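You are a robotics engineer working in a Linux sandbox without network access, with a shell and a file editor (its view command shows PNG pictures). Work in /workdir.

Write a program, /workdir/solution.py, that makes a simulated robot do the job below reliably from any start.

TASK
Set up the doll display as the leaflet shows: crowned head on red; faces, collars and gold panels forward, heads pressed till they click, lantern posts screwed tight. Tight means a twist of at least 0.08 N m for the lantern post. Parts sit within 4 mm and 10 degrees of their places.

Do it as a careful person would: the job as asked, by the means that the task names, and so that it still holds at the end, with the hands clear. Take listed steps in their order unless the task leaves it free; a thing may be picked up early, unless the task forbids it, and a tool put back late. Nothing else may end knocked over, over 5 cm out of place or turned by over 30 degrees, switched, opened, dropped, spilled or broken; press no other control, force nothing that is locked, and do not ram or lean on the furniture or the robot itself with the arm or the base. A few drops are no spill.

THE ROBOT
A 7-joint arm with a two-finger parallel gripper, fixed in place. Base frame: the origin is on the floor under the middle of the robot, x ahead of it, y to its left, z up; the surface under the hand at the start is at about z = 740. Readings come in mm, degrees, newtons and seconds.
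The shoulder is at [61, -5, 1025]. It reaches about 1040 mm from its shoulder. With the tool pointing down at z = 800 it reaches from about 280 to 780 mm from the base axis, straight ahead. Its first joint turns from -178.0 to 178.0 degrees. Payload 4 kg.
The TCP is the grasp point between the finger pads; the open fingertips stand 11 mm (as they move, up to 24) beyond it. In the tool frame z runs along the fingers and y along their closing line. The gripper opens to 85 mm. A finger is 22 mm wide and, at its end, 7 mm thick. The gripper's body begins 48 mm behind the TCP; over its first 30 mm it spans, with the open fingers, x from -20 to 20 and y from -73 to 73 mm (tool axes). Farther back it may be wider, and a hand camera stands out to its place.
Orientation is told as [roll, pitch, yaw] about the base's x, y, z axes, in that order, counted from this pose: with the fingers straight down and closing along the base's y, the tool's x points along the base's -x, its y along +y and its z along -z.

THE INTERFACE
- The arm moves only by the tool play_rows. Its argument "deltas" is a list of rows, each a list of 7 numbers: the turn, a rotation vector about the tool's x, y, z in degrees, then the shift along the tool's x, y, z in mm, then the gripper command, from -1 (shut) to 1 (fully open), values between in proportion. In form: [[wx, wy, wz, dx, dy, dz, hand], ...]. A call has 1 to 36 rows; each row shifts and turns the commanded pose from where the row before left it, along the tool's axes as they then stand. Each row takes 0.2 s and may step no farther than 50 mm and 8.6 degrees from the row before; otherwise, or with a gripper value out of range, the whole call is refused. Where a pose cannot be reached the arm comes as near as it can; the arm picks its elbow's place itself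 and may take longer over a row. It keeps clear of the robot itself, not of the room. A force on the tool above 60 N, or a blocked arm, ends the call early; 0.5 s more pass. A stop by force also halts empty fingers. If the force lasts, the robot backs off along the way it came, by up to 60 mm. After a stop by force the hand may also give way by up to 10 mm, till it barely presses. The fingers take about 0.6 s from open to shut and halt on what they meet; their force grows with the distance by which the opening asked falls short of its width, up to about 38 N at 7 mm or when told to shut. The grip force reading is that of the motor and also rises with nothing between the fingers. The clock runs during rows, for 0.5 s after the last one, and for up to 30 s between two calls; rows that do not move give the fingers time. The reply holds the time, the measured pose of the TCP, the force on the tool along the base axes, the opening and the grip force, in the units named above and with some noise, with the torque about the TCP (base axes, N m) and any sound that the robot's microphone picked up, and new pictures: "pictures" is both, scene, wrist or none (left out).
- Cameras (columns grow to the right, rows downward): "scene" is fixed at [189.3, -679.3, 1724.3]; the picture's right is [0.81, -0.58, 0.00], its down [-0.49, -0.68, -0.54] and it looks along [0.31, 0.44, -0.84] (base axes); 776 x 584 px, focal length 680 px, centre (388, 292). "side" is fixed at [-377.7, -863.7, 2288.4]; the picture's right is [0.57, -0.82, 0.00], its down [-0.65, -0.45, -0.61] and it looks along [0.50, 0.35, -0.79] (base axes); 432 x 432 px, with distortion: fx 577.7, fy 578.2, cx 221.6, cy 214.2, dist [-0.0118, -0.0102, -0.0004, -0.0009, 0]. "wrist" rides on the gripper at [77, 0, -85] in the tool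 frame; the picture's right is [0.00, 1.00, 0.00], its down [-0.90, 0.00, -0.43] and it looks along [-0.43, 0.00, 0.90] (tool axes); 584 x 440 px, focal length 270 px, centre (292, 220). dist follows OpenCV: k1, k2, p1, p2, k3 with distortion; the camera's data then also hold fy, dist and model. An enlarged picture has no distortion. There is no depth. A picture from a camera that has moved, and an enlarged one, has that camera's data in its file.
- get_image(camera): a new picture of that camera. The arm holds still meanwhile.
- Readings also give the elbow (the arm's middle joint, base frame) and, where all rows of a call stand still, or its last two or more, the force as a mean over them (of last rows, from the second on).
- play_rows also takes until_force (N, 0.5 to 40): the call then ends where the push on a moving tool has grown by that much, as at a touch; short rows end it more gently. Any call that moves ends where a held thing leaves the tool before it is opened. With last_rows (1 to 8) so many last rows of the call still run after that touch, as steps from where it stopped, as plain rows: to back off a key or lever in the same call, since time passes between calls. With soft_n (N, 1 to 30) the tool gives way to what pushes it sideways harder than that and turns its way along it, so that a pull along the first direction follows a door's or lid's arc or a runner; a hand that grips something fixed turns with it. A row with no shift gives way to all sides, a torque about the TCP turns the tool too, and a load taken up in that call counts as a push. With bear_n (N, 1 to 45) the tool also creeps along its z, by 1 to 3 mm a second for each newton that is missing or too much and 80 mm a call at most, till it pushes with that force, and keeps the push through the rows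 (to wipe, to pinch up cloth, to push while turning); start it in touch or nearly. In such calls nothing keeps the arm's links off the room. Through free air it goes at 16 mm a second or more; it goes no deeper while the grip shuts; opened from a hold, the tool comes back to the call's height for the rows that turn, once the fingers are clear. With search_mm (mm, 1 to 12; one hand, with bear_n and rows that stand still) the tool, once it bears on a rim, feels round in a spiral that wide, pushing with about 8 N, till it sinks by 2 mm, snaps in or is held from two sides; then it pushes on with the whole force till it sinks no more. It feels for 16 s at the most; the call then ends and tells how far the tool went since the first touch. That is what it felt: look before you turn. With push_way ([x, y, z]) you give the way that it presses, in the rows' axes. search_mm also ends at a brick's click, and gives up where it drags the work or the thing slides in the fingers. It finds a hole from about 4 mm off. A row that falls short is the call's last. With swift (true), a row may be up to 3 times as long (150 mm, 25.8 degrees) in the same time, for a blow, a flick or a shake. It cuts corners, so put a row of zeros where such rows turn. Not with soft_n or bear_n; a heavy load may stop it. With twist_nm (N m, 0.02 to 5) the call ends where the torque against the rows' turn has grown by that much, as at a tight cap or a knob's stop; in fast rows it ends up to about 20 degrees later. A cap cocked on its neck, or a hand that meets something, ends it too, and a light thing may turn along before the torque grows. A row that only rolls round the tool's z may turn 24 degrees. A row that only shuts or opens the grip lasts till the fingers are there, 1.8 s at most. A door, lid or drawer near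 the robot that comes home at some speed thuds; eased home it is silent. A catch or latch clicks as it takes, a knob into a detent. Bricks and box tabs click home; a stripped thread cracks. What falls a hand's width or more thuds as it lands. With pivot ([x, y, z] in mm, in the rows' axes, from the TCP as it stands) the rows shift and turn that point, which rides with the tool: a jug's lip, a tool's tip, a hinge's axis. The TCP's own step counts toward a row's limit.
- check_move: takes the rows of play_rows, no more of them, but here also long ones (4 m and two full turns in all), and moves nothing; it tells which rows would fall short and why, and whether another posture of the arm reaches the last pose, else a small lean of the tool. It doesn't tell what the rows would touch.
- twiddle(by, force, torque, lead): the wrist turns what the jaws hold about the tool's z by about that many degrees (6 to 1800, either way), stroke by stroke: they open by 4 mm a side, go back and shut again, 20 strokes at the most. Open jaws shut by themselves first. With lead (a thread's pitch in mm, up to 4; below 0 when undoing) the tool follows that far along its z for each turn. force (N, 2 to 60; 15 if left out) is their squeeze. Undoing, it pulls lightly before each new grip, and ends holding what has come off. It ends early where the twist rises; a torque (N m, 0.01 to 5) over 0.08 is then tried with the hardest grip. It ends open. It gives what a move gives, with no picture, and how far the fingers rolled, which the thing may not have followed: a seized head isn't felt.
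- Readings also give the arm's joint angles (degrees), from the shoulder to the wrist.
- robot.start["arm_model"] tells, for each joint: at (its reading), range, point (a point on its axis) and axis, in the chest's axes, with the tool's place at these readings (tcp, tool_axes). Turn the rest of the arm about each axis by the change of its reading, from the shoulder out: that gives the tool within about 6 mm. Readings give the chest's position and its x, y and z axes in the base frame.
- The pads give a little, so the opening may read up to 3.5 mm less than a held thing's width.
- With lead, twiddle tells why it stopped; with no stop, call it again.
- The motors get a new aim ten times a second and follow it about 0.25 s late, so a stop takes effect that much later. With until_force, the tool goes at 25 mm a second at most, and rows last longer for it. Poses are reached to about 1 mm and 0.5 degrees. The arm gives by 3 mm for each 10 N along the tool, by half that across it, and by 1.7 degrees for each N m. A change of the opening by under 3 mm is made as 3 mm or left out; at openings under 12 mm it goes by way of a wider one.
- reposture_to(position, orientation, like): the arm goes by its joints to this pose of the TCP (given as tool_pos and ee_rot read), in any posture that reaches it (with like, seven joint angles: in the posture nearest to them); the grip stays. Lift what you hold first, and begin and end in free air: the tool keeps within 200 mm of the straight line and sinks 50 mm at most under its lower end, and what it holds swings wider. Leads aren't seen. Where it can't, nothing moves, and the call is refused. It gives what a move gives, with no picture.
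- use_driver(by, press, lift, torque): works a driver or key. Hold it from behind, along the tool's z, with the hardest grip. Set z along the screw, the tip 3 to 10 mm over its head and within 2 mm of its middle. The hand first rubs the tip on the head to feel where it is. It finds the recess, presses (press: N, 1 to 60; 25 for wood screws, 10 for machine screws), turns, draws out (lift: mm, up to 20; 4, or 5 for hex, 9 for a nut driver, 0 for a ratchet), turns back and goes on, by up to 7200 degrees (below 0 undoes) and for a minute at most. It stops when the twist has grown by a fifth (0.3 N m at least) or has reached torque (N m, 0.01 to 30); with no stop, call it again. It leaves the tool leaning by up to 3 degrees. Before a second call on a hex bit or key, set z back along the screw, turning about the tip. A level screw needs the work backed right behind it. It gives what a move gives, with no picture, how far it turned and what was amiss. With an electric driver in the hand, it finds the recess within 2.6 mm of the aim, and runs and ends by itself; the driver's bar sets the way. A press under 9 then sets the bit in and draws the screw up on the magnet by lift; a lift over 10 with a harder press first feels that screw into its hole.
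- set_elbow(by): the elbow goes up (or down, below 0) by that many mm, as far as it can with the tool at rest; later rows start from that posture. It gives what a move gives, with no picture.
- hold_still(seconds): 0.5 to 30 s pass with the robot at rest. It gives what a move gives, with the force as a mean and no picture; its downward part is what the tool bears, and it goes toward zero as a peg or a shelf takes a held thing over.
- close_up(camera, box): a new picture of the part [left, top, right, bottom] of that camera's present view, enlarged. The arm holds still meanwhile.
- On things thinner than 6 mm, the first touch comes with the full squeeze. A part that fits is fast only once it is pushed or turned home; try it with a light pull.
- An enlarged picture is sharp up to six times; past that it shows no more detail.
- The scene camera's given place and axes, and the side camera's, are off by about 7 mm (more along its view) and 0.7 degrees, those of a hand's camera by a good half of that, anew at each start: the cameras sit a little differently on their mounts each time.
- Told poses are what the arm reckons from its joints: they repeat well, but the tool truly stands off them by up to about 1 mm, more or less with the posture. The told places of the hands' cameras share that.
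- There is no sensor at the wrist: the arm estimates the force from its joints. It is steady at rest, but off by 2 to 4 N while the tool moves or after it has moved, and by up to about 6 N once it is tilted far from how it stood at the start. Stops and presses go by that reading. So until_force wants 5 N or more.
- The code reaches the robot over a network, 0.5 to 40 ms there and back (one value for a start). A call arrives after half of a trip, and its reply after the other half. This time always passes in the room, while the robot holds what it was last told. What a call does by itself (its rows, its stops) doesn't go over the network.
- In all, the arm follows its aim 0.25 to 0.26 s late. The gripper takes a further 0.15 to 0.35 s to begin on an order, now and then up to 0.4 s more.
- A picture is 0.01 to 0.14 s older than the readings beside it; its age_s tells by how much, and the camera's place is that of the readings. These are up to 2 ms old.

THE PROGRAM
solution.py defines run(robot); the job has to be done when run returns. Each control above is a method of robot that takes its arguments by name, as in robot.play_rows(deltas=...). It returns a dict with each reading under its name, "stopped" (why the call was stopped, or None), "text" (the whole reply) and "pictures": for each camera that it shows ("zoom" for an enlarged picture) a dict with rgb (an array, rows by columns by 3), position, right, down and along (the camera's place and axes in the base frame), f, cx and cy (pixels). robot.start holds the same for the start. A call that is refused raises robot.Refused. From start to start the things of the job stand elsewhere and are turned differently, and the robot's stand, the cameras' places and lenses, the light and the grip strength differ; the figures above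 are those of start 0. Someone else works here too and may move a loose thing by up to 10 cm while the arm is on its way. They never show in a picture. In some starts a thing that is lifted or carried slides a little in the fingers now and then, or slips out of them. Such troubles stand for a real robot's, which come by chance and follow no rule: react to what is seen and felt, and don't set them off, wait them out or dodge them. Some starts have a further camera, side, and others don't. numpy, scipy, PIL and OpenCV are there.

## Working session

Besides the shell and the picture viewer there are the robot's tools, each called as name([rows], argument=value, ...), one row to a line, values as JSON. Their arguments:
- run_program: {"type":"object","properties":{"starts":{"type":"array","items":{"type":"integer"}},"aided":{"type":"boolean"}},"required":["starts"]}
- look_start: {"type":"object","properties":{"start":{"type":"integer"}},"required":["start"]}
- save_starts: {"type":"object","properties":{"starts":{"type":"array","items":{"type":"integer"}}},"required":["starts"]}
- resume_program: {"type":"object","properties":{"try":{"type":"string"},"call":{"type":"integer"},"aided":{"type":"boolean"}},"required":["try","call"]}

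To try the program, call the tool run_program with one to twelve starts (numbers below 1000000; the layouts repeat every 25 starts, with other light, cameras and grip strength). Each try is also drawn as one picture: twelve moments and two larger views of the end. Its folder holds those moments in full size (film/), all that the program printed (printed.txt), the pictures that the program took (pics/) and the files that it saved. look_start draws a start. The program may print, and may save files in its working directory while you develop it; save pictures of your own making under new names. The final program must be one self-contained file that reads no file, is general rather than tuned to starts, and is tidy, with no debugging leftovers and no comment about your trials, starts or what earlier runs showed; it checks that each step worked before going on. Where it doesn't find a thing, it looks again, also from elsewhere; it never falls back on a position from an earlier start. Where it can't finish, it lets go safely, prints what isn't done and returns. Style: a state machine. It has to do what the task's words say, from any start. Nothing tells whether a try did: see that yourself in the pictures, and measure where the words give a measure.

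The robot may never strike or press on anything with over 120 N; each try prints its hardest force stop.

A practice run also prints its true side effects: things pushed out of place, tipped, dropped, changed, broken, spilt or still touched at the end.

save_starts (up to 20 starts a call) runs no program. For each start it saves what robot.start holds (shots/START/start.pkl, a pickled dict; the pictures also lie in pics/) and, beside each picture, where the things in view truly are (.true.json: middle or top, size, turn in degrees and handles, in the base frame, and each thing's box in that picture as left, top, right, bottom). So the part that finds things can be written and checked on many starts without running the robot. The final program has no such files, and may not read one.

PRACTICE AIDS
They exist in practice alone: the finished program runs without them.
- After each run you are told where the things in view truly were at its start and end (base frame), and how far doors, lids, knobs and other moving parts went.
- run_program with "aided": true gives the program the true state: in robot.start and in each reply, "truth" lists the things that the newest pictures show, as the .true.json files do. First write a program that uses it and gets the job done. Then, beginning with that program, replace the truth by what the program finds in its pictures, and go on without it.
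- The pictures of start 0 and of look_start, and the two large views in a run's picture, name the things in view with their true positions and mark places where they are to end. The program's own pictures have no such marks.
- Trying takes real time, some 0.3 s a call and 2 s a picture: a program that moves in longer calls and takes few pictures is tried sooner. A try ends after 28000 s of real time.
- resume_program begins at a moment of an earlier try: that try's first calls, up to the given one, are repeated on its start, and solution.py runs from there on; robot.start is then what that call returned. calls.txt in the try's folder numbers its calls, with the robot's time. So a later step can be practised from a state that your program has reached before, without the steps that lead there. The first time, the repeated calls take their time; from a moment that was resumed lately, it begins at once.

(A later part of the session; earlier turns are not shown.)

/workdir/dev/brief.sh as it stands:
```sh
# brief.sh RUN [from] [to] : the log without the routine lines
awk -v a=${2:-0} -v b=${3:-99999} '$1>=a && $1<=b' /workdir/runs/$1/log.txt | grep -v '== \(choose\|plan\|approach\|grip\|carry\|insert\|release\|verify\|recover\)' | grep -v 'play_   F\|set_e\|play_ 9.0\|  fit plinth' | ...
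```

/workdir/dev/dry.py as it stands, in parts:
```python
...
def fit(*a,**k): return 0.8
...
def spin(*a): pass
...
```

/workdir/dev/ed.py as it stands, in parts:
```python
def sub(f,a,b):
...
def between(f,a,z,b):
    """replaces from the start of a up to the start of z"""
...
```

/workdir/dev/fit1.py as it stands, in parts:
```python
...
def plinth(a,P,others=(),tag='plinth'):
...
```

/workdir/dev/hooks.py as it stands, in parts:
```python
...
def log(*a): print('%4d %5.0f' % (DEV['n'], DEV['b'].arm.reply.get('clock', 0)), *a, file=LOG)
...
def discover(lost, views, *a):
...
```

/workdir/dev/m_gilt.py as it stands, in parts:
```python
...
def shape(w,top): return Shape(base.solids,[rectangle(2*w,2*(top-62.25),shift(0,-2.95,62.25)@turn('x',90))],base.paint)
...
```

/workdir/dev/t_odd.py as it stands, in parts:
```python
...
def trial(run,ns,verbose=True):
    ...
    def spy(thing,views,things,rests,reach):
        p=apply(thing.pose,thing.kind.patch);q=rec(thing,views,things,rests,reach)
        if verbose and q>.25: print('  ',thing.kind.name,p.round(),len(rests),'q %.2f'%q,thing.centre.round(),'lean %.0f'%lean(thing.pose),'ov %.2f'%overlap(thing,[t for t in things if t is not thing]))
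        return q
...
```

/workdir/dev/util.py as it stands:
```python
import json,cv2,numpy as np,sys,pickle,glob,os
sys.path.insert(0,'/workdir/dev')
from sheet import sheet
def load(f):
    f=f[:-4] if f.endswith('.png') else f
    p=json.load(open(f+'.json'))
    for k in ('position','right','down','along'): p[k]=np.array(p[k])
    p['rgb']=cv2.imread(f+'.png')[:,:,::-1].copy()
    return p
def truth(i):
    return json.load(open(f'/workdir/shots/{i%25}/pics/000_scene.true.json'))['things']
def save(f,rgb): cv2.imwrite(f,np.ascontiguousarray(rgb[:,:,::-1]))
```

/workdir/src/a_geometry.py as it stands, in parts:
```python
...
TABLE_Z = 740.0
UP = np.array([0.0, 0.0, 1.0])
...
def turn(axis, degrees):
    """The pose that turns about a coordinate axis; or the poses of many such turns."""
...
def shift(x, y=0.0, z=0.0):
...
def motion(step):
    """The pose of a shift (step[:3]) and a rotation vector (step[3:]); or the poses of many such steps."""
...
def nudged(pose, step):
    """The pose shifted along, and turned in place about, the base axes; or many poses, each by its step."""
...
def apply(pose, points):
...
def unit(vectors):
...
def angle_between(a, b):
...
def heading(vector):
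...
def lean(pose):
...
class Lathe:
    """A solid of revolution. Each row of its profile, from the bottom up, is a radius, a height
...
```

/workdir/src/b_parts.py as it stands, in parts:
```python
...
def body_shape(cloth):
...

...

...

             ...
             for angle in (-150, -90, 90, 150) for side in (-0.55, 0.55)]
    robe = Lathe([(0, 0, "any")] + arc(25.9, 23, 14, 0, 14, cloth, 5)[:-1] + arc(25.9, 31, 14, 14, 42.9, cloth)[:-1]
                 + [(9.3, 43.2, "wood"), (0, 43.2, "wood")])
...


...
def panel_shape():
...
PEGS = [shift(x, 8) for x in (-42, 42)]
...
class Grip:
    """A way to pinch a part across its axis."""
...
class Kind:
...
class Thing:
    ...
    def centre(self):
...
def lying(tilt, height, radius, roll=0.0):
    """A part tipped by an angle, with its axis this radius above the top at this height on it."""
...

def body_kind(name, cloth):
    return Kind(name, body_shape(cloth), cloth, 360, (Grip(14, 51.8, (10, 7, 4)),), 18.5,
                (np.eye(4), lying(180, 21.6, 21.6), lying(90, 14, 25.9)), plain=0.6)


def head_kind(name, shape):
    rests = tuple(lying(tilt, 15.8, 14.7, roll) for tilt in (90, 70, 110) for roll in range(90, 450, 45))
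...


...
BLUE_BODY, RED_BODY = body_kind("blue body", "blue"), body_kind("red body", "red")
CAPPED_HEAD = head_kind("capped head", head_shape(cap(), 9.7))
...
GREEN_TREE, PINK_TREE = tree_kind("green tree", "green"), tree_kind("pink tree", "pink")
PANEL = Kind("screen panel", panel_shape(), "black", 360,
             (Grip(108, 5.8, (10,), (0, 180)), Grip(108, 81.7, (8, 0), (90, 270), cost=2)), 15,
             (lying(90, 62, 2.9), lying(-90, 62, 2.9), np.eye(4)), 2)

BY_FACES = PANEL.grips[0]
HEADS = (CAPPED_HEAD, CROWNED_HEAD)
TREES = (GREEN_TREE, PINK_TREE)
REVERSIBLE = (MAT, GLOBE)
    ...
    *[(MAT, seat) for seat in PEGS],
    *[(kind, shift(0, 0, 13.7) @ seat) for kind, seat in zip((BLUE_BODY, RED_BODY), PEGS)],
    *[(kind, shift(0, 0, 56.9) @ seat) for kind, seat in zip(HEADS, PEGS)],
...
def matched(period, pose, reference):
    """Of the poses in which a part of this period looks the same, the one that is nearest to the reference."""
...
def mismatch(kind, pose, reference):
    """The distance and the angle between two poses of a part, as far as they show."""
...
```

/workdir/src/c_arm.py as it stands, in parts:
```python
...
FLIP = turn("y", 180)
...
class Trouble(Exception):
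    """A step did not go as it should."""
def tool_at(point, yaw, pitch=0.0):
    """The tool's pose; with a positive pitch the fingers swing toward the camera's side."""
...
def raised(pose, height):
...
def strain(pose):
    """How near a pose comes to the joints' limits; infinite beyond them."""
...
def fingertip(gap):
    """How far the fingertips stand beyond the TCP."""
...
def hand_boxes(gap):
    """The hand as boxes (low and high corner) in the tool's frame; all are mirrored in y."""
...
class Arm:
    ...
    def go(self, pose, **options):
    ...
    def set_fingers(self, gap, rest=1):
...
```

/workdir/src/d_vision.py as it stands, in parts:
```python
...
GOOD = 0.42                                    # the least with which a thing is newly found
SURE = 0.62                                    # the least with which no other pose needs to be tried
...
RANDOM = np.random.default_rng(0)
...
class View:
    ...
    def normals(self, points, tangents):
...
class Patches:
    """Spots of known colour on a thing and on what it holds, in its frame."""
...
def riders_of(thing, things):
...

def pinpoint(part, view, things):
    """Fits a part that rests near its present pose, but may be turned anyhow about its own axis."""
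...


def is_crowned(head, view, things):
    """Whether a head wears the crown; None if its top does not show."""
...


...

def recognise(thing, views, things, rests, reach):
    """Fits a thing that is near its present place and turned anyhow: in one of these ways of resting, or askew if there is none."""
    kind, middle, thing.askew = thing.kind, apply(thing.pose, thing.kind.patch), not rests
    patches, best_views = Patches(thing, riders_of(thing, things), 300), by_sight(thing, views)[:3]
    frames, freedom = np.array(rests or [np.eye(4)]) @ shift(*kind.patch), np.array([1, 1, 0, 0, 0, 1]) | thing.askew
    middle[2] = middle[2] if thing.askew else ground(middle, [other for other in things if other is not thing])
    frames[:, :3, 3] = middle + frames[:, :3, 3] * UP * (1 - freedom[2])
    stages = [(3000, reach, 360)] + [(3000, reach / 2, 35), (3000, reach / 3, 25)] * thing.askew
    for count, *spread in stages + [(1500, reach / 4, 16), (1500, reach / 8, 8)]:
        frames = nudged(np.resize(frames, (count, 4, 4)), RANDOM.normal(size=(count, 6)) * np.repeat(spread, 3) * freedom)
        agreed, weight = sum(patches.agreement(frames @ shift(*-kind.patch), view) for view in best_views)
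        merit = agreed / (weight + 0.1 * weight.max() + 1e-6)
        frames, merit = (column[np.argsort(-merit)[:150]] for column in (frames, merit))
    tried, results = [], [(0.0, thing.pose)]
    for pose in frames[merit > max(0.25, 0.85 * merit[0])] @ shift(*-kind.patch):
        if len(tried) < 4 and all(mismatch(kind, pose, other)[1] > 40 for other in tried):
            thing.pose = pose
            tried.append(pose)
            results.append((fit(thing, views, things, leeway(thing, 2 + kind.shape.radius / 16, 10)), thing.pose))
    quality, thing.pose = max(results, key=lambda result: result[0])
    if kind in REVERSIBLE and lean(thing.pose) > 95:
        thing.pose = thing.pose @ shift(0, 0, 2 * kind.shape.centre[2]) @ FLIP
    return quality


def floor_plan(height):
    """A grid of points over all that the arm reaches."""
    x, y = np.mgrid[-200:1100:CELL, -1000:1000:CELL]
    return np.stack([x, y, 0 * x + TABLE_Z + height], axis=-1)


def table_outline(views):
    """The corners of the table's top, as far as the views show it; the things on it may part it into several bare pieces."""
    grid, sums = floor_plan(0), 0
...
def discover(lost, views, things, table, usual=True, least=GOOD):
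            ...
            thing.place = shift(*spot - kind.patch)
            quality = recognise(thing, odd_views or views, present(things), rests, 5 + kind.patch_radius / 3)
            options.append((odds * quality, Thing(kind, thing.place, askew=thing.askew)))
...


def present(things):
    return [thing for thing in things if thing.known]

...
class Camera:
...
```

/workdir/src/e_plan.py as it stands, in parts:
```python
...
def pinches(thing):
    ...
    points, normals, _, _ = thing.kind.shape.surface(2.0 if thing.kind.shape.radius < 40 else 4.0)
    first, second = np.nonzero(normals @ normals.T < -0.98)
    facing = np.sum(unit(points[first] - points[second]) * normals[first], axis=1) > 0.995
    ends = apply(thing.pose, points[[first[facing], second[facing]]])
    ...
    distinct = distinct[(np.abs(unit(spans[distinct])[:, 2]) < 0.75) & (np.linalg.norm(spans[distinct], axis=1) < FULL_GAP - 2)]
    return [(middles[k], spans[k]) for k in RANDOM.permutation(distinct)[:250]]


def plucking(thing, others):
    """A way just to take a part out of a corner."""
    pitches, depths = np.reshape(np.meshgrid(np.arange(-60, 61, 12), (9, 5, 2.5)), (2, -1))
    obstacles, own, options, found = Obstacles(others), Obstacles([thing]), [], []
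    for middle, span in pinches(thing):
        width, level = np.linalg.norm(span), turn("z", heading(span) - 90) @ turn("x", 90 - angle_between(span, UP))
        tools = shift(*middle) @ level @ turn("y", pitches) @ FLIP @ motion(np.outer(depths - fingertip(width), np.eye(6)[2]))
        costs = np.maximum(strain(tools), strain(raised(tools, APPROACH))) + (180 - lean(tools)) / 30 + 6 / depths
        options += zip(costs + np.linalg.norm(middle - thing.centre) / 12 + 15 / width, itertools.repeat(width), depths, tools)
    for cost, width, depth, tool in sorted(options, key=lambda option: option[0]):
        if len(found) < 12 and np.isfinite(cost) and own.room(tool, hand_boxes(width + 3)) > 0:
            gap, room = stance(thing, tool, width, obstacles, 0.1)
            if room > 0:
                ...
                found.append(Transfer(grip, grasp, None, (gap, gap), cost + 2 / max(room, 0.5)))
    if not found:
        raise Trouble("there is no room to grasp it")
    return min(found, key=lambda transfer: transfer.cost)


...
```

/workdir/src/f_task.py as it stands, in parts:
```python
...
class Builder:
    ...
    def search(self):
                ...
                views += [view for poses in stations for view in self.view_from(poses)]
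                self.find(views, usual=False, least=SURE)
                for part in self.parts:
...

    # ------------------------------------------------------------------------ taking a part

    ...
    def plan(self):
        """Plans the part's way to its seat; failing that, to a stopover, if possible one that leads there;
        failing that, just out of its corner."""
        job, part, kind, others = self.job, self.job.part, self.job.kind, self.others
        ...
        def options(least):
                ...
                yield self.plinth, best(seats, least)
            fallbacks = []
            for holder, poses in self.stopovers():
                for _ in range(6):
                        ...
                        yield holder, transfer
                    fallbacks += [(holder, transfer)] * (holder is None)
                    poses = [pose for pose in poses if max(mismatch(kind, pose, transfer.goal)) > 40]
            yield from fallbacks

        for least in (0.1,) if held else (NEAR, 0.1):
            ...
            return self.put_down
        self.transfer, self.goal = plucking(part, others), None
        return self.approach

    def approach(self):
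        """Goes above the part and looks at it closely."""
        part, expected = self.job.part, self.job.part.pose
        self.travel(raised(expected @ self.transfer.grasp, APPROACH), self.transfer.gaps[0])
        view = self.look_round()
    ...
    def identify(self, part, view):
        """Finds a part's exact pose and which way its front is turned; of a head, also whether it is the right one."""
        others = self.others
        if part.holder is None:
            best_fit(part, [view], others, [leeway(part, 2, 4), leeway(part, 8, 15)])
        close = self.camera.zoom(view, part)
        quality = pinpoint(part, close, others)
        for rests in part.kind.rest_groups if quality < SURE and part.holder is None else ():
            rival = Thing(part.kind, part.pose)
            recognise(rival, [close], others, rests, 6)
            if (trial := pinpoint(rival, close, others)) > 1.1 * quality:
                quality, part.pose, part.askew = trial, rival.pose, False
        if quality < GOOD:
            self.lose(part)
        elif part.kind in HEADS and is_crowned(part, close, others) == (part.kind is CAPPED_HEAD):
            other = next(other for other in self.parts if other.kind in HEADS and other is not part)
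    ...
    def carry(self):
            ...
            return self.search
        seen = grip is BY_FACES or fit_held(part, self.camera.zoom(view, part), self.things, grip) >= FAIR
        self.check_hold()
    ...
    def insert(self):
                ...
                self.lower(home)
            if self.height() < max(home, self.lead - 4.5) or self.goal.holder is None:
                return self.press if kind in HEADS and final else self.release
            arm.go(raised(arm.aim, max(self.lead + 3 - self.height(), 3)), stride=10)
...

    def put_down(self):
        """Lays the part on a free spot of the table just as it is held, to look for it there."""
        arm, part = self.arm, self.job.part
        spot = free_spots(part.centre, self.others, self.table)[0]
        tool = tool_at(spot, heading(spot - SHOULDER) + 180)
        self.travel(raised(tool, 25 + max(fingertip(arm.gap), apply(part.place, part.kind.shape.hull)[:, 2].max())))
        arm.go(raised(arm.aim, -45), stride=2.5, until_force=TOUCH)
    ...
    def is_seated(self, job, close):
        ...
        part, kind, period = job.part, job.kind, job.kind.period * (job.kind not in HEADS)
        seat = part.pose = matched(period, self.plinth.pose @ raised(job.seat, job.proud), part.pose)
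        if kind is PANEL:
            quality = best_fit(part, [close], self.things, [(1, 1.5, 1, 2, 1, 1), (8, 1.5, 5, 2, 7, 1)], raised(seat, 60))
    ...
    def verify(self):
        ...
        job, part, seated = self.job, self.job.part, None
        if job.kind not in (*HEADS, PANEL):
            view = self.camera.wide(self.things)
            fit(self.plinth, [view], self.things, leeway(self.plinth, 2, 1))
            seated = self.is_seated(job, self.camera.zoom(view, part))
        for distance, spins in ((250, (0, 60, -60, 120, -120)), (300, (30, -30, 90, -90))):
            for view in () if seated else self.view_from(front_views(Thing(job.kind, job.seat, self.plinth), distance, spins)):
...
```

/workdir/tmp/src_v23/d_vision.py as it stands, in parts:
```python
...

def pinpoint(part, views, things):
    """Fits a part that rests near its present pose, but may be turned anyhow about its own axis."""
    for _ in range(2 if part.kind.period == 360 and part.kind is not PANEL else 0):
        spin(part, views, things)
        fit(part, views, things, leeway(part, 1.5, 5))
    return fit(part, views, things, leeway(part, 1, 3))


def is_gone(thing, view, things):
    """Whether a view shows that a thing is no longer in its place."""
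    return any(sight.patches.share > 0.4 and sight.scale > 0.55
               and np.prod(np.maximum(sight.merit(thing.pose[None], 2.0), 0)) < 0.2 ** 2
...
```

View /tmp/s.png

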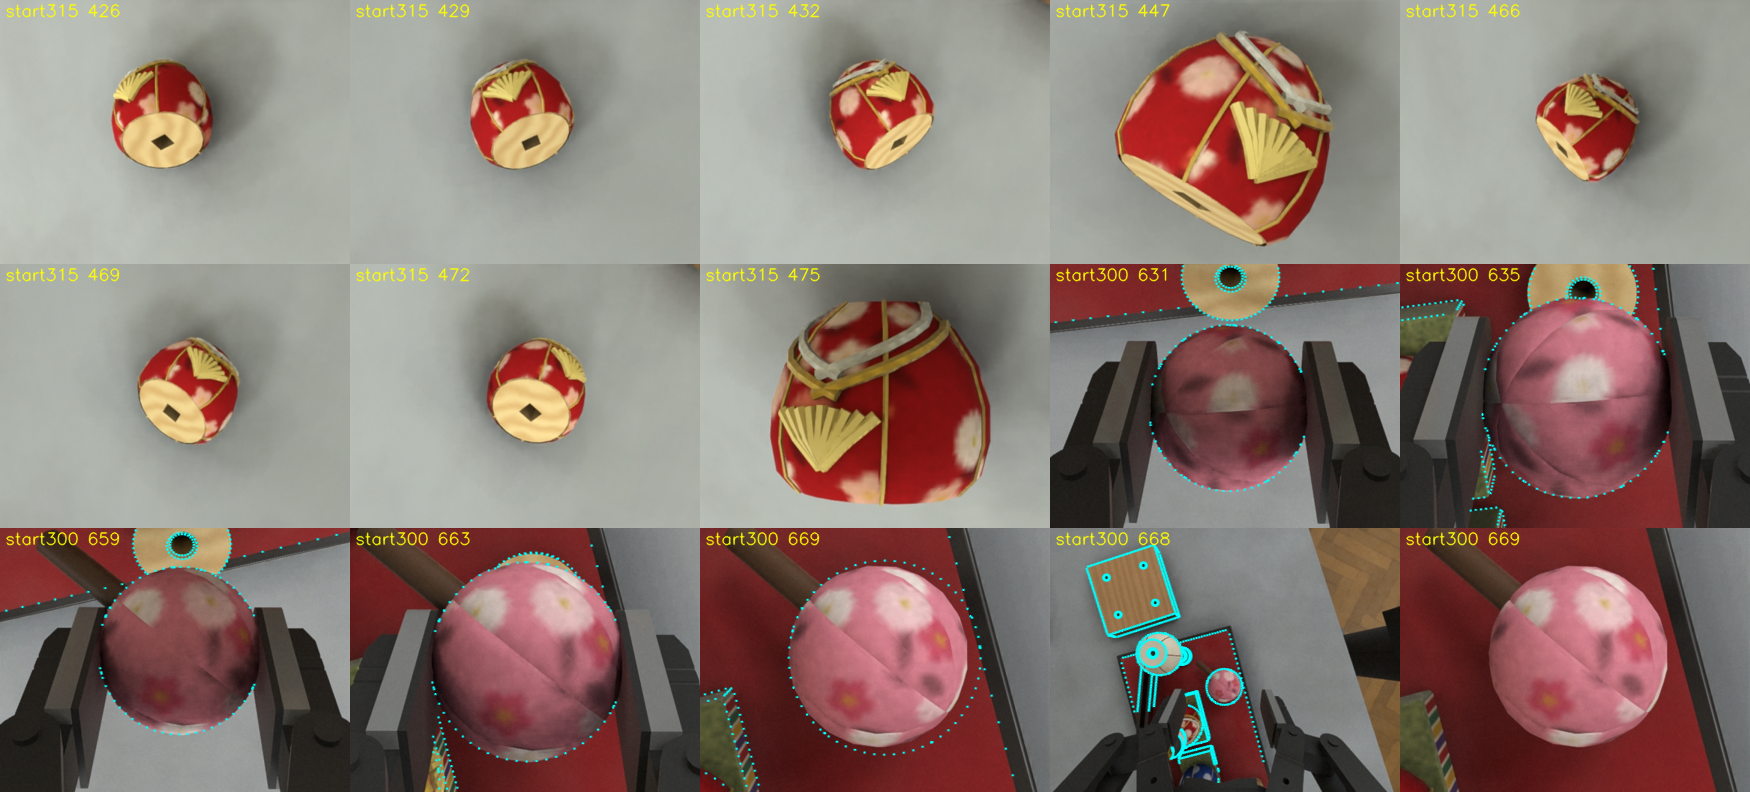

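```bash
cd /workdir; cat > dev/t_depth.py <<'E'
import glob,re,collections,numpy as np
R=collections.defaultdict(list)
for f in sorted(glob.glob('runs/02[89]_*/log.txt')+glob.glob('runs/03[01]_*/log.txt')):
    last=None;dest=None
    for l in open(f):
        if '  plan ' in l: dest=l.split()[3]
        m=re.search(r'play_ (7.0|12.0) \[([^\]]*)\]',l)
        if m: last=float(m.group(2).split()[2])
        m=re.search(r'== (release|press) (.*)',l)
        if m and last is not None: R[m.group(2).strip(),dest].append(last);last=None
for k,v in sorted(R.items()): print(k,len(v),np.sort(v)[:5],np.median(v),np.sort(v)[-3:])
E
python dev/t_depth.py; cat dev/dry.py dev/all.sh dev/lib.py dev/ed.py
```

```text
('blue body', 'plinth') 30 [-0.9 -0.9 -0.8 -0.8 -0.7] -0.5 [0.1 0.3 0.3]
('capped head', 'block') 2 [-0.   0.8] 0.4 [-0.   0.8]
('capped head', 'plinth') 30 [3.9 4.3 4.4 4.6 4.6] 5.65 [6.6 6.8 7. ]
('capped head', 'table') 4 [-0.3 -0.2  0.4  0.5] 0.1 [-0.2  0.4  0.5]
('crowned head', 'block') 3 [0.7 0.9 1.1] 0.9 [0.7 0.9 1.1]
('crowned head', 'plinth') 27 [0.2 1.7 3.7 4.  4.6] 5.6 [6.6 6.6 6.7]
('crowned head', 'table') 8 [-0.7 -0.7 -0.3 -0.2 -0.1] -0.15000000000000002 [-0.   0.2  0.9]
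('green tree', 'plinth') 26 [-2.3 -0.6 -0.5 -0.2  0.1] 0.6 [0.8 0.9 1. ]
('green tree', 'table') 1 [-0.8] -0.8 [-0.8]
('lantern globe', 'plinth') 52 [-0.7 -0.6 -0.5 -0.5 -0.5] -0.2 [0.3 1.4 1.8]
('lantern globe', 'table') 1 [2.5] 2.5 [2.5]
('lantern post', 'plinth') 62 [3.5 3.7 3.9 4.  4. ] 5.1 [5.8 5.9 5.9]
('lantern post', 'table') 20 [-0.6 -0.6 -0.6 -0.5 -0.4] -0.15000000000000002 [0.6 0.9 1.2]
('mat', 'plinth') 61 [-0.6 -0.6 -0.5 -0.5 -0.4] -0.2 [0.4 0.5 0.7]
('mat', 'table') 1 [-0.1] -0.1 [-0.1]
('pink tree', 'plinth') 26 [-2.9  0.2  0.3  0.3  0.3] 0.6 [0.9 1.  1.5]
('red body', 'plinth') 30 [-1.3 -1.3 -1.  -0.8 -0.6] -0.3 [0.5 0.5 0.7]
('screen panel', 'plinth') 72 [-1.2 -1.1 -0.9 -0.8 -0.4] 0.1 [5.5 5.6 5.7]
('screen panel', 'rack') 5 [-2.8 -1.7 -1.6 -1.5  0.3] -1.6 [-1.6 -1.5  0.3]
('tub', 'plinth') 63 [-0.6 -0.4 -0.3 -0.2 -0.2] 0.0 [0.3 0.3 0.4]
"""dry.py [seed] layouts... : the state machine on a kinematic robot with perfect sight. seed>0 scatters the loose parts anew"""
import os;os.environ['OMP_NUM_THREADS']=os.environ['OPENBLAS_NUM_THREADS']='1'
import sys,glob,pickle,time,traceback
for f in sorted(glob.glob('/workdir/src/[a-f]_*.py')): exec(compile(open(f).read(),f,'exec'))
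np.set_printoptions(precision=1,suppress=True,linewidth=170)
KINDS={k.name:k for k in list(globals().values()) if isinstance(k,Kind)}
WORLDS=pickle.load(open('/workdir/tmp/worlds.pkl','rb'));RNG=np.random.default_rng(0);VERBOSE=os.environ.get('V')
class Fake:
    class Refused(Exception): pass
    def __init__(s):
        s.T=tool_at((540,0,1110),180,20);s.gap=85;s.clock=0;s.rolled=0;s.least=(99,'');s.start=s.rep()
    def rep(s,**k):
        return {'clock':s.clock,'tool_pos':list(s.T[:3,3]),'ee_rot':list(Rotation.from_matrix((s.T@FLIP)[:3,:3]).as_euler('xyz',degrees=True)),'contact_force':[0,0,0],'torque':[0,0,0.3*(s.gap<25 and s.rolled>2*1500)],'finger_gap':s.gap,'joint angles':list(np.insert(posture(s.T),2,0)),'stopped':None,**k}
    def play_rows(s,deltas,until_force=None,**k):
        b=s.b;s.clock+=.5;others=Obstacles([t for t in b.things if t is not b.job.part])
        for d in deltas:
            assert np.linalg.norm(d[3:6])<=50 and (np.linalg.norm(d[:3])<=8.6 or (np.abs(d[:2]).max()<1e-3 and abs(d[2])<=24)),d
            T=s.T@motion(np.r_[d[3:6],d[:3]]);q=posture(T);s.clock+=.2
            if q[2]<3 or q[2]>147 or q[4]>119 or abs(q[5])>180: return s.rep(**{'out of reach':1})
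            if b.state=='slot_in' and until_force and not getattr(s,'dip',0)==b.job.states+1000*id(b.job): s.dip=b.job.states+1000*id(b.job);b.lean=round(lean(T@b.job.part.place))
            s.T=T;s.gap=(d[6]+1)*42.5
            if s.gap<1: s.gap=POST.grips[0].width if b.state=='screw' else b.transfer.grip.width
            s.rolled=(s.rolled+np.linalg.norm(d[:3]))*(b.state=='screw')
            s.least=min(s.least,(round(float(others.arm_room(T,s.gap)),1),b.state+' '+b.job.kind.name))
            if until_force and b.holding and b.state!='put_down':
                h=(T@b.job.part.place)[2,3]-b.goal.pose[2,3]-b.job.kind.proud*(b.goal.holder is b.plinth and until_force<15)
                if h<0: s.T=raised(T,-h);return s.rep(stopped='force',heard='snap' if until_force>15 else None)
        return s.rep()
    def set_elbow(s,by): return s.rep()
    def reposture_to(s,position,orientation,like=None): s.T=shift(*position);s.T[:3,:3]=Rotation.from_euler('xyz',orientation,degrees=True).as_matrix()@FLIP[:3,:3];return s.rep()
def jiggle(t,s): t.pose=t.pose if t.holder is not None and not isinstance(t.holder,Arm) else nudged(t.pose,RNG.normal(size=6)*s)
def fit(*a,**k): return 0.8
def fit_held(part,*a): jiggle(part,[.4,.4,.4,.5,.5,.3]);return .8
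Camera.wide=Camera.zoom=lambda *a:None
Builder.look_round=lambda s:None
Builder.refresh=lambda s,t,v:t and jiggle(t,[.3,.3,0,0,0,.1])
Builder.identify=lambda s,t,v:jiggle(t,[.5,.5,0,0,0,.3])
Builder.is_seated=lambda *a:True
def spin(*a): pass
_fv=front_views;FV=[]
def front_views(t,*a):
    r=_fv(t,*a);d=(inverse(t.pose)@r[0]@CAMERA)[:3,3]-t.kind.shape.centre;FV.append('%d@%d'%(angle_between(d,UP),bearing(*d[:2])));return r
def wrap_state(name):
    f=getattr(Builder,name)
    def g(self):
        self.state=name
        try: r=f(self)
        except Exception as e:
            self.notes.append('!%s %s: %s'%(name,self.job.kind.name,e))
            if not isinstance(e,Trouble): traceback.print_exc()
            if not hasattr(self,'first'): self.first=1;pickle.dump((dump(self),name),open('/workdir/tmp/fail%d.pkl'%self.layout,'wb'))
            raise
        if name=='plan' and (self.goal is None or r==self.put_down): self.notes.append('put_down' if self.holding else 'pluck')
        elif name=='plan':
            tr=self.transfer;t=[round(180-lean(p@tr.grasp)) for p in (self.job.part.pose,tr.goal)]
            if VERBOSE: print(self.job.kind.name,self.goal.holder and self.goal.holder.kind.name,t,'cost %.1f'%tr.cost,tr.gaps)
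        if name=='slot_in': self.notes.append('lean %d%s'%(self.lean,'w'*(self.transfer.grip.width>50)))
        if name=='release' and self.goal.holder is not self.plinth: self.notes.append('park %s %s'%(self.job.kind.name[-5:],self.goal.holder.kind.name if self.goal.holder else round(lean(self.goal.pose))))
        return r
    setattr(Builder,name,g)
for n in 'choose plan approach grip carry insert slot_in press release verify adjust_head put_down screw recover inspect give_up'.split(): wrap_state(n)
def dump(b):
    T=b.fixtures+b.parts
    return dict(world=[(t.kind.name,t.pose) for t in T],part=b.job.part and T.index(b.job.part),seat=b.job.seat,aim=b.arm.aim,gap=b.arm.gap,table=b.table,holding=b.holding,transfer=b.transfer and (b.transfer.grasp,b.transfer.goal,b.transfer.gaps))
def build(i,seed=0):
    w,table,_=WORLDS[i];r=Fake();b=r.b=Builder(r);b.table,b.set_up,b.notes,b.layout=table,True,[],i;b.survey=b.choose;w=list(w);rng=np.random.default_rng(seed*100+i)
    for t in b.fixtures+b.parts:
        if t.kind is not PANEL: k=[n for n,_ in w].index(t.kind.name);t.place=w.pop(k)[1]
    b.jobs[-3:] = sorted(b.jobs[-3:], key=lambda job: job.seat[0, 3] * apply(inverse(b.plinth.pose), SHOULDER)[0])
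    for t in b.parts if seed else ():
        if t.kind is not PANEL:
            P=t.place;others=KDTree(Obstacles([o for o in b.things if o is not t]).points[:,:2])
            for _ in range(30):
                t.place=nudged(P,[*rng.uniform(-60,60,2),0,0,0,rng.uniform(-180,180)]);pts=apply(t.place,t.kind.shape.hull)
                if others.query(Obstacles([t]).points[:,:2])[0].min()>15 and inset(table,t.centre)>40 and 270<np.linalg.norm((t.centre-SHOULDER)[:2])<800: break
            else: t.place=P
    return b
if __name__=='__main__':
    seed=int(sys.argv[1]);print_=print
    for i in map(int,sys.argv[2:]):
        b=build(i,seed);t0=time.process_time();print=print_ if VERBOSE else lambda *a,**k:None
        b.run();print=print_;notes=[n if (c:=b.notes.count(n))==1 else '%s x%d'%(n,c) for n in dict.fromkeys(b.notes)]
        print(i,'ok' if all(j.done for j in b.jobs) else 'FAIL','sim %d cpu %d'%(b.arm.robot.clock,time.process_time()-t0),'least',*b.arm.robot.least,'|','; '.join(notes),'front',*FV,flush=True);FV.clear()
cd /workdir/dev; (python dry.py ${1:-0} $(seq 0 2 24) > /tmp/d0.txt 2>&1 & python dry.py ${1:-0} $(seq 1 2 23) > /tmp/d1.txt 2>&1; wait); cat /tmp/d0.txt /tmp/d1.txt | sort -n | cut -c1-220
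import sys,time;sys.path.insert(0,'/workdir/dev')
from util import *
for f in sorted(glob.glob(os.environ.get('SRC','/workdir/src')+'/[a-e]_*.py')): exec(compile(open(f).read(),f,'exec'))
np.set_printoptions(precision=2,suppress=True,linewidth=170)
KN={'doll plinth':PLINTH,'screen panel':PANEL,'rush mat':MAT,'blue doll body':BLUE_BODY,'red doll body':RED_BODY,'tree tub':TUB,'green toy tree':GREEN_TREE,'pink toy tree':PINK_TREE,'lantern globe':GLOBE,'capped doll head':CAPPED_HEAD,'lantern post':POST}
def draw(view,things,scale=1.0,names=False):
    im=cv2.resize(view.rgb[:,:,::-1].astype(np.uint8),None,fx=scale,fy=scale,interpolation=cv2.INTER_CUBIC).copy()
    for t in things:
        if apply(view.local,t.centre)[2]<20: continue
        X=apply(t.pose,t.kind.shape.edges(apply(inverse(t.pose),view.eye))[0]);X=X[view.shows(X,[o for o in things if o is not t and may_hide(o,t,view.eye)])]
        for p in (view.project(X)+.5)*scale-.5: cv2.circle(im,tuple(np.round(p*16).astype(int)),9,(255,255,0),-1,cv2.LINE_AA,4)
        if names and len(X): cv2.putText(im,t.kind.name[:7],tuple((view.project(t.centre)*scale+[10,-10]).astype(int)),0,0.4,(0,255,255),1,cv2.LINE_AA)
    return im
def sub(f,a,b):
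    f='/workdir/'+f; s=open(f).read(); assert s.count(a)==1,(f,s.count(a),a); open(f,'w').write(s.replace(a,b))
def between(f,a,z,b):
    """replaces from the start of a up to the start of z"""
    f='/workdir/'+f; s=open(f).read(); assert s.count(a)==1,(f,s.count(a),a); i=s.index(a); j=s.index(z,i+1) if z else len(s); open(f,'w').write(s[:i]+b+s[j:])
A,B,C,D,E,F=['src/%s.py'%n for n in 'a_geometry b_parts c_arm d_vision e_plan f_task'.split()]
```

```bash
cd /workdir; for f in runs/02[89]_*/log.txt runs/03[01]_*/log.txt; do awk -v f=$f '/== insert (pink|green)/{on=1} /== verify/{on=0} on && /play_ 7.0/ {split($0,a,"[][]"); n=split(a[2],b," "); if (b[3]<-2) print f, $1}' $f; done
```

```text
runs/030_start106/log.txt 522
```

```bash
cd /workdir; bash dev/brief.sh 030_start106 505 545; grep -l 'play_ 7.0 \[[-0-9. ]* -2.[39] ' runs/02[89]_*/log.txt runs/03[01]_*/log.txt; grep -B3 -A8 -n 'play_ 7.0 \[ *[-0-9.]* *[-0-9.]* *-2.[39] ' runs/02[89]_*/log.txt runs/03[01]_*/log.txt | grep tree | cut -c1-150
```

```text
 505 810 best_fit pink tree q=0.8 [-0.4 0.2 0 0 0 0 ]
 506 810 pinpoint pink tree q=0.89 [0.1 0 0 0 0 0 ]
 513 821 best_fit plinth q=0.76 [0.1 -0.2 0 0 0 0 ]
 514 821 fit_held pink tree q=0.76 [-0.3 0 -0.1 -0.1 -0.2 0 ]
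 517 824 7.0 [-0.8 0.1 11.8 -0.4 0.1 0.2] F [-0.7, 1.9, -1.6] gap 39.5 
 518 825 7.0 [-1. 0.3 11.8 -0.3 0.1 0.2] F [-0.9, 1.9, -2.5] gap 39.5 
 519 827 12.0 [-1.1 0.4 11.5 -0.1 0.4 0.1] F [-1.3, 1.9, -1.8] gap 39.5 
 519 828 == wiggle pink tree
 520 828 14.0 [0.4 -0.1 6.8 -0.3 0 0 ] F [0.1, 3.6, -2.5] gap 39.5 
 522 832 7.0 [-0.8 0.2 -2.9 -0.3 0.2 0 ] F [0.3, -0.8, 0.0] gap 39.5 
 526 836 fit pink tree q=0.87 [-0.5 -0.2 0.7 0 0 0 ]
 526 836 plan plinth w 5.8 gaps (18.8, 27.8) cost 1.3 tilt 15 15 cpu 0.0
 528 838 best_fit rack q=0.6 [-0.2 0.2 0 0 0 -0.2]
 529 838 pinpoint screen panel q=0.89 [0.3 0.4 0 0 0 -0.2]
 536 848 best_fit plinth q=0.77 [-0.2 0.5 0 0 0 0.1]
 536 848 == slot_in screen panel
 538 850 7.0 [-5.8 0.2 20.5 -0.1 14.9 0 ] F [0.5, 1.0, 0.3] gap 6.0 
 540 855 7.0 [-0.9 0.7 0.3 0.3 0.8 0.1] F [0.4, 2.0, 2.3] gap 6.0 
 545 865 best_fit plinth q=0.73 [0.2 -0.6 0 0 0 0 ]
runs/028_start34/log.txt
runs/030_start106/log.txt
runs/031_start123/log.txt
runs/030_start106/log.txt-384- 519   828 == wiggle pink tree
runs/030_start106/log.txt-387- 522   833 == release pink tree
runs/030_start106/log.txt-389- 524   836 == verify pink tree
runs/030_start106/log.txt-391- 526   836   fit pink tree q=0.87 view [526] moved [-0.5 -0.2  0.7  0.   0.  -0. ]
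```

```bash
cd /workdir; cp -r src tmp/src_032; cat > /tmp/e.py <<'E'
import sys;sys.path.insert(0,'dev')
from ed import *
# parts
sub(B,'robe = Lathe([(0, 0, "any")] +','robe = Lathe([(0, 0, "wood")] +')
between(B,'def body_kind','def head_kind','''def body_kind(name, cloth):
    return Kind(name, body_shape(cloth), cloth, 360, (Grip(14, 51.8, (10, 7, 4)),), 18.5, plain=0.6)


''')
between(B,'PANEL = Kind(','BY_FACES','''PANEL = Kind("screen panel", panel_shape(), "black", 360,
             (Grip(108, 5.8, (10,), (0, 180)), Grip(108, 81.7, (8,), (90, 270), cost=2),
              Grip(75, 81.7, (-8,), (90, 270), pitches=(45, 45), cost=4)), 15,
             (lying(90, 62, 2.9), lying(-90, 62, 2.9), np.eye(4)), 2)

''')
sub(B,'HEADS = (CAPPED_HEAD','BODIES = (BLUE_BODY, RED_BODY)\nHEADS = (CAPPED_HEAD')
sub(B,'zip((BLUE_BODY, RED_BODY), PEGS)','zip(BODIES, PEGS)')
# vision
between(D,'def pinpoint','def is_crowned','''def pinpoint(part, views, things):
    """Fits a part that rests near its present pose, but may be turned anyhow about its own axis."""
    end_on = part.kind in HEADS and all(angle_between(view.eye - part.centre, part.pose[:3, 2]) < 45 for view in views)
    for _ in range(2 if part.kind in BODIES + HEADS else 0):
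        if not end_on:
            spin(part, views, things)
        fit(part, views, things, leeway(part, 1.5, 5))
    return fit(part, views, things, leeway(part, 1, 3))


''')
between(D,'def recognise','def floor_plan','''def recognise(thing, views, things, rests, reach):
    """Fits a thing that is near its present place and turned anyhow: in one of these ways of resting, or askew if there is none.
    Tells the fit's quality, and how much of the thing's colours it accounts for."""
    kind, middle, thing.askew = thing.kind, apply(thing.pose, thing.kind.patch), not rests
    rough, fine = (Patches(thing, riders_of(thing, things), count) for count in (300, 2000))
    best_views = by_sight(thing, views)[:3]
    frames, freedom = np.array(rests or [np.eye(4)]) @ shift(*kind.patch), np.array([1, 1, 0, 0, 0, 1]) | thing.askew
    middle[2] = middle[2] if thing.askew else ground(middle, [other for other in things if other is not thing])
    frames[:, :3, 3] = middle + frames[:, :3, 3] * UP * (1 - freedom[2])
    stages = [(3000, reach, 360)] + [(3000, reach / 2, 90), (3000, reach / 3, 35), (3000, reach / 4, 25)] * thing.askew

    def agreement(patches, poses):
        agreed, weight = sum(patches.agreement(poses, view) for view in best_views)
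        return agreed / (weight + 0.1 * weight.max() + 1e-6)

    for count, *spread in stages + [(1500, reach / 4, 16), (1500, reach / 8, 8)]:
        frames = nudged(np.resize(frames, (count, 4, 4)), RANDOM.normal(size=(count, 6)) * np.repeat(spread, 3) * freedom)
        merit = agreement(rough, frames @ shift(*-kind.patch))
        frames, merit = (column[np.argsort(-merit)[:150]] for column in (frames, merit))
    tried, results = [], [(0.0, 0.0, thing.pose)]
    for pose in frames[merit > max(0.25, 0.85 * merit[0])] @ shift(*-kind.patch):
        if len(tried) < 4 and all(mismatch(kind, pose, other)[1] > 40 for other in tried):
            thing.pose = pose
            tried.append(pose)
            quality = fit(thing, views, things, leeway(thing, 2 + kind.shape.radius / 16, 10))
            results.append((quality, max(agreement(fine, thing.pose[None])[0], 0), thing.pose))
    quality, share, thing.pose = max(results, key=lambda result: result[0] * result[1])
    if kind in REVERSIBLE and lean(thing.pose) > 95:
        thing.pose = thing.pose @ shift(0, 0, 2 * kind.shape.centre[2]) @ FLIP
    return quality, share


''')
between(D,'            quality = recognise(thing, odd_views','def present','''            quality, share = recognise(thing, odd_views or views, present(things), rests, 5 + kind.patch_radius / 3)
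            options.append((odds * quality, share if odd_views else 1, Thing(kind, thing.place, askew=thing.askew)))
            thing.place = None
    for quality, _, found in sorted(options, key=lambda option: -option[0] * option[1]):
        thing = next((thing for thing in lost if thing.kind is found.kind and not thing.known), None)
        if thing and quality > least and overlap(found, present(things)) < 0.2:
            thing.place, thing.askew = found.place, found.askew


''')
# planning
sub(E,'normals @ normals.T < -0.98','normals @ normals.T < -0.96')
sub(E,'axis=1) > 0.995','axis=1) > 0.99')
sub(E,'RANDOM.permutation(distinct)[:250]','RANDOM.permutation(distinct)[:700]')
between(E,'def plucking','    for cost, width, depth, tool in','''def plucking(thing, others):
    """A way just to take a part from where it lies; if possible, one in which it can be turned as it usually stands."""
    pitches, depths = np.reshape(np.meshgrid(np.arange(-60, 61, 12), (9, 5, 2.5)), (2, -1))
    obstacles, own, axis, options, found = Obstacles(others), Obstacles([thing]), thing.pose[:3, 2], [], []
    for middle, span in pinches(thing):
        width, level = np.linalg.norm(span), turn("z", heading(span) - 90) @ turn("x", 90 - angle_between(span, UP))
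        tools = shift(*middle) @ level @ turn("y", pitches) @ FLIP @ motion(np.outer(depths - fingertip(width), np.eye(6)[2]))
        tilts = np.abs(angle_between(-tools[:, :3, 2], axis) - lean(thing.kind.rests[0]))
        costs = np.maximum(strain(tools), strain(raised(tools, APPROACH))) + (180 - lean(tools)) / 30 + 6 / depths
        costs += np.maximum(tilts - 50, 0) / 12 + 2 * abs(unit(span) @ axis) + np.linalg.norm(middle - thing.centre) / 12 + 15 / width
        options += zip(costs, itertools.repeat(width), depths, tools)
''')
sub(E,'''    if not found:
        raise Trouble("there is no room to grasp it")
    return min(found, key=lambda transfer: transfer.cost)
''','''    return min(found, key=lambda transfer: transfer.cost, default=None)


def laying(part, gap, spot, others):
    """The tool's pose at which a held part comes down on a spot of the table, as nearly as it usually stands as may be."""
    options = []
    for yaw, roll, pitch in itertools.product(range(0, 360, 30), (-20, 0, 20), range(-60, 61, 10)):
        tool = shift(*spot) @ turn("z", yaw) @ turn("x", roll) @ tool_at((0, 0, 0), 0, pitch)
        lowest = apply(tool @ part.place, part.kind.shape.hull)[:, 2].min()
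        fall = max(lowest - extent(tool, hand_boxes(gap + SLACK))[0, 2], 0)
        tool = raised(tool, TABLE_Z + fall - lowest)
        height = apply(tool @ part.place, part.kind.shape.centre)[2] - TABLE_Z
        options.append((awkwardness(tool) + abs(lean(tool @ part.place) - lean(part.kind.rests[0])) / 8 + fall / 2 + height / 10, tool))
    obstacles = Obstacles(others)
    for cost, tool in sorted(options, key=lambda option: option[0]):
        if np.isfinite(cost) and obstacles.arm_room(raised(tool, FREE), gap + SLACK) > FREE - 1:
            return tool
    raise Trouble("there is no room to lay it down")
''')
# task
between(F,'                self.find(views, usual=False, least=SURE)','    # ------------------------------------------------------------------------ taking','''                missing = [part for part in self.parts if part.place is None]
                self.find(views, usual=False, least=SURE)
                for part in missing:
                    self.look_closer(part, views)
        self.last_seen.clear()
        return self.choose

    def look_closer(self, part, views):
        """Finds how a part lies in enlarged pictures: of the spot where the views show it, or else of the likeliest ones."""
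        shown, part.place = copy.copy(part), None
        odd_views = [against_known(view, self.things, self.table) for view in views]
        for spot in [shown.centre] if shown.known else odd_spots(part.kind, odd_views, self.table)[:3]:
            guess = Thing(part.kind, shift(*spot - part.kind.shape.centre))
            closes = [self.camera.zoom(view, guess, (1 if shown.known else 1.5) * part.kind.shape.radius)
                      for poses in three_sides(spot, 270) for view in self.view_from(poses)]
            if len(closes) > 1:
                discover([part], closes, self.fixtures + self.parts, self.table, usual=False)
            if part.known:
                pinpoint(part, closes, self.things)
                return
        part.place, part.askew = shown.place, shown.askew

''')
sub(F,'''        """Plans the part's way to its seat; failing that, to a stopover, if possible one that leads there;
        failing that, just out of its corner."""''','''        """Plans the part's way to its seat; failing that, to a stopover that leads there; failing that, just to a free spot."""''')
sub(F,'            fallbacks = []\n','')
sub(F,'                    fallbacks += [(holder, transfer)] * (holder is None)\n','')
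sub(F,'            yield from fallbacks\n','')
sub(F,'''        self.transfer, self.goal = plucking(part, others), None
        return self.approach
''','''        self.transfer, self.goal = plucking(part, others), None
        if self.transfer is None:
            if part.holder is None:
                self.lose(part)
            raise Trouble("there is no room to grasp it")
        return self.approach
''')
between(F,'        others = self.others\n        if part.holder is None:','        if quality < GOOD:','''        others = self.others
        if part.holder is None and not part.askew:
            best_fit(part, [view], others, [leeway(part, 2, 4), leeway(part, 8, 15)])
        close = self.camera.zoom(view, part)
        quality = fit(part, [close], others, leeway(part, 0.7, 1)) if part.askew else pinpoint(part, [close], others)
        for rests in part.kind.rest_groups if quality < SURE and part.holder is None and not part.askew else ():
            rival = Thing(part.kind, part.pose)
            recognise(rival, [close], others, rests, 6)
            if (trial := pinpoint(rival, [close], others)) > 1.1 * quality:
                quality, part.pose = trial, rival.pose
''')
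sub(F,'''            if self.height() < max(home, self.lead - 4.5) or self.goal.holder is None:
''','''            if self.height() < -2.5 and self.goal.holder and arm.go(raised(arm.aim, -5), stride=2.5, until_force=TOUCH):
                print(f"{kind.name}: it met nothing where its seat is")
                arm.go(raised(arm.aim, APPROACH), stride=20)
                return self.put_down
            if self.height() < max(home, self.lead - 4.5) or self.goal.holder is None:
''')
between(F,'    def put_down','        self.lose(part)\n        arm.set_fingers(arm.gap + SLACK)','''    def put_down(self):
        """Lays the part on a free spot of the table, to look for it there."""
        arm, part = self.arm, self.job.part
        self.travel(raised(laying(part, arm.gap, free_spots(part.centre, self.others, self.table)[0], self.others), 25))
        arm.go(raised(arm.aim, TABLE_Z + 1 - extent(arm.aim, hand_boxes(arm.gap))[0, 2]), stride=2.5, until_force=TOUCH)
''')
sub(F,'''        if job.kind not in (*HEADS, PANEL):
            view = self.camera.wide(self.things)
            fit(self.plinth, [view], self.things, leeway(self.plinth, 2, 1))
            seated = self.is_seated(job, self.camera.zoom(view, part))
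''','''
        def judge(view):
            close = self.camera.zoom(view, part)
            if job.kind in BODIES + HEADS:
                spin(part, [close], self.things)
            return self.is_seated(job, close)

        if job.kind not in (*HEADS, PANEL) and not job.troubles:
            view = self.camera.wide(self.things)
            fit(self.plinth, [view], self.things, leeway(self.plinth, 2, 1))
            seated = judge(view)
''')
sub(F,'''                close = self.camera.zoom(view, part)
                if job.kind in HEADS:
                    spin(part, [close], self.things)
                seated = self.is_seated(job, close)
''','''                seated = judge(view)
''')
sub(F,'''        seat = part.pose = matched(period, self.plinth.pose @ raised(job.seat, job.proud), part.pose)
''','''        seat = self.plinth.pose @ raised(job.seat, job.proud)
        part.pose = matched(period * (kind not in BODIES), seat, part.pose)
''')
E
python /tmp/e.py && grep -n "recognise(\|pinpoint(" src/*.py dev/hooks.py dev/dry.py; sed -n '/def is_seated/,/def adjust_head/p' src/f_task.py
```

```text
src/d_vision.py:329:def pinpoint(part, views, things):
src/d_vision.py:378:def recognise(thing, views, things, rests, reach):
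src/d_vision.py:529:            quality, share = recognise(thing, odd_views or views, present(things), rests, 5 + kind.patch_radius / 3)
src/f_task.py:215:                pinpoint(part, closes, self.things)
src/f_task.py:302:        quality = fit(part, [close], others, leeway(part, 0.7, 1)) if part.askew else pinpoint(part, [close], others)
src/f_task.py:305:            recognise(rival, [close], others, rests, 6)
src/f_task.py:306:            if (trial := pinpoint(rival, [close], others)) > 1.1 * quality:
    def is_seated(self, job, close):
        """Whether a job's part shows in its place, where a head may face any way; None if it does not show.
        If it is off its place, that is noted."""
        part, kind, period = job.part, job.kind, job.kind.period * (job.kind not in HEADS)
        seat = self.plinth.pose @ raised(job.seat, job.proud)
        part.pose = matched(period * (kind not in BODIES), seat, part.pose)
        if kind is PANEL:
            quality = best_fit(part, [close], self.things, [(1, 1.5, 1, 2, 1, 1), (8, 1.5, 5, 2, 7, 1)], raised(seat, 60))
        else:
            quality = fit(part, [close], self.things, (1.5, 1.5, 2, 2, 2, 4 * (kind.period > 0)))
        if kind in HEADS:
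            read_face(part, close, self.things)
        seat = matched(period, seat, part.pose)
        distance, angle = mismatch(kind, part.pose, seat)
        if quality >= FAIR and (distance > (5.5 if kind is PANEL else 3.5) or angle > 8):
            return False
        part.pose = seat
        return True if quality >= FAIR else None

    def verify(self):
        """Looks whether the part sits in its place: from where the hand is, and from the front if that leaves a doubt."""
        job, part, seated = self.job, self.job.part, None

        def judge(view):
            close = self.camera.zoom(view, part)
            if job.kind in BODIES + HEADS:
                spin(part, [close], self.things)
            return self.is_seated(job, close)

        if job.kind not in (*HEADS, PANEL) and not job.troubles:
            view = self.camera.wide(self.things)
            fit(self.plinth, [view], self.things, leeway(self.plinth, 2, 1))
            seated = judge(view)
        for distance, spins in ((250, (0, 60, -60, 120, -120)), (300, (30, -30, 90, -90))):
            for view in () if seated else self.view_from(front_views(Thing(job.kind, job.seat, self.plinth), distance, spins)):
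                self.refresh(self.plinth, view)
                if self.last_seen:
                    return self.search
                seated = judge(view)
        job.placed = bool(seated)
        if seated is None:
            self.lose(part)
        if not seated:
            raise Trouble("it does not sit in its place")
        self.doubted.clear()
        if job.kind is POST:
            return self.screw
        if job.kind in HEADS and (not job.clicked or abs(twist_between(part.place, job.seat)) > 5.5):
            return self.adjust_head
        job.done = True
        return self.choose

    def adjust_head(self):
```

```bash
cd /workdir; cat > /tmp/e.py <<'E'
import sys;sys.path.insert(0,'dev')
from ed import *
sub(F,'''        if seated is None:
            self.lose(part)
''','''        if seated is None or not seated and job.troubles and job.kind is not PANEL:
            self.lose(part)
''')
sub('dev/t_odd.py',"q=rec(thing,views,things,rests,reach)","q,sh=rec(thing,views,things,rests,reach)")
sub('dev/t_odd.py',"'q %.2f'%q,","'q %.2f sh %.2f'%(q,sh),")
sub('dev/t_odd.py',"        return q\n","        return q,sh\n")
sub('dev/t_odd.py',"q>.25","q>.42")
E
python /tmp/e.py; cd dev; python t_odd.py 032_start315:426,429,432 032_start315:341,343,345 032_start307:376,378,380 032_start321:391,393,395 032_start300:548,550,552 032_start300:584,586,588 032_start303:49,51,53 032_start315:393,396,399
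```

```text
   red body [508. 280. 758.] 0 q 0.93 sh 1.22 [512. 291. 764.] lean 125 ov 0.00
032_start315 [('red body', (array([511.8, 291. , 764. ]), 125, True))] cpu 2.8
   blue body [560.  96. 767.] 1 q 0.53 sh 0.60 [549. 117. 762.] lean 0 ov 0.00
   blue body [556. 104. 754.] 0 q 0.64 sh 0.78 [551. 116. 752.] lean 134 ov 0.00
032_start315 [('blue body', (array([551.3, 115.7, 751.8]), 134, True))] cpu 3.7
   blue body [616. 168. 782.] 0 q 0.57 sh 0.64 [622. 160. 796.] lean 15 ov 0.00
032_start307 [('blue body', (array([622.3, 160.5, 796. ]), 15, True))] cpu 3.3
   red body [732.   0. 798.] 1 q 0.54 sh 0.83 [728.  15. 786.] lean 0 ov 0.22
   red body [ 808. -456.  802.] 1 q 0.42 sh 0.47 [ 818. -510.  762.] lean 0 ov 0.48
   red body [732.   0. 798.] 0 q 0.79 sh 0.98 [728.  15. 799.] lean 1 ov 0.03
   red body [ 808. -456.  802.] 0 q 0.58 sh 0.66 [ 817. -460.  801.] lean 125 ov 0.05
032_start321 [('red body', (array([727.8,  15. , 799.1]), 1, True))] cpu 3.9
   pink tree [ 516. -128.  819.] 1 q 0.70 sh 0.58 [ 512. -129.  779.] lean 71 ov 0.00
   pink tree [ 520. -128.  786.] 0 q 0.72 sh 0.59 [ 512. -129.  779.] lean 70 ov 0.00
032_start300 [('pink tree', (array([ 511.8, -129.2,  779.4]), 70, True))] cpu 4.1
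   pink tree [ 496. -104.  819.] 1 q 0.78 sh 0.69 [ 499. -105.  799.] lean 0 ov 0.07
   pink tree [ 496. -104.  810.] 0 q 0.82 sh 0.71 [ 501. -104.  795.] lean 6 ov 0.10
032_start300 [('pink tree', (array([ 499.4, -104.7,  798.7]), 0, False))] cpu 3.2
   tub [364. 360. 783.] 1 q 0.69 sh 0.72 [362. 360. 777.] lean 0 ov 0.00
   tub [364. 360. 783.] 2 q 0.84 sh 0.81 [364. 360. 777.] lean 180 ov 0.00
   tub [364. 360. 782.] 0 q 0.85 sh 0.81 [364. 360. 777.] lean 180 ov 0.00
032_start303 [('tub', (array([364.2, 359.5, 777.5]), 180, True))] cpu 5.7
   red body [704.   0. 791.] 1 q 0.47 sh 0.74 [736. -11. 786.] lean 0 ov 0.57
   red body [636.  80. 762.] 0 q 0.78 sh 0.94 [638.  69. 765.] lean 101 ov 0.00
032_start315 [('red body', (array([637.8,  68.8, 764.6]), 101, True))] cpu 5.2
```

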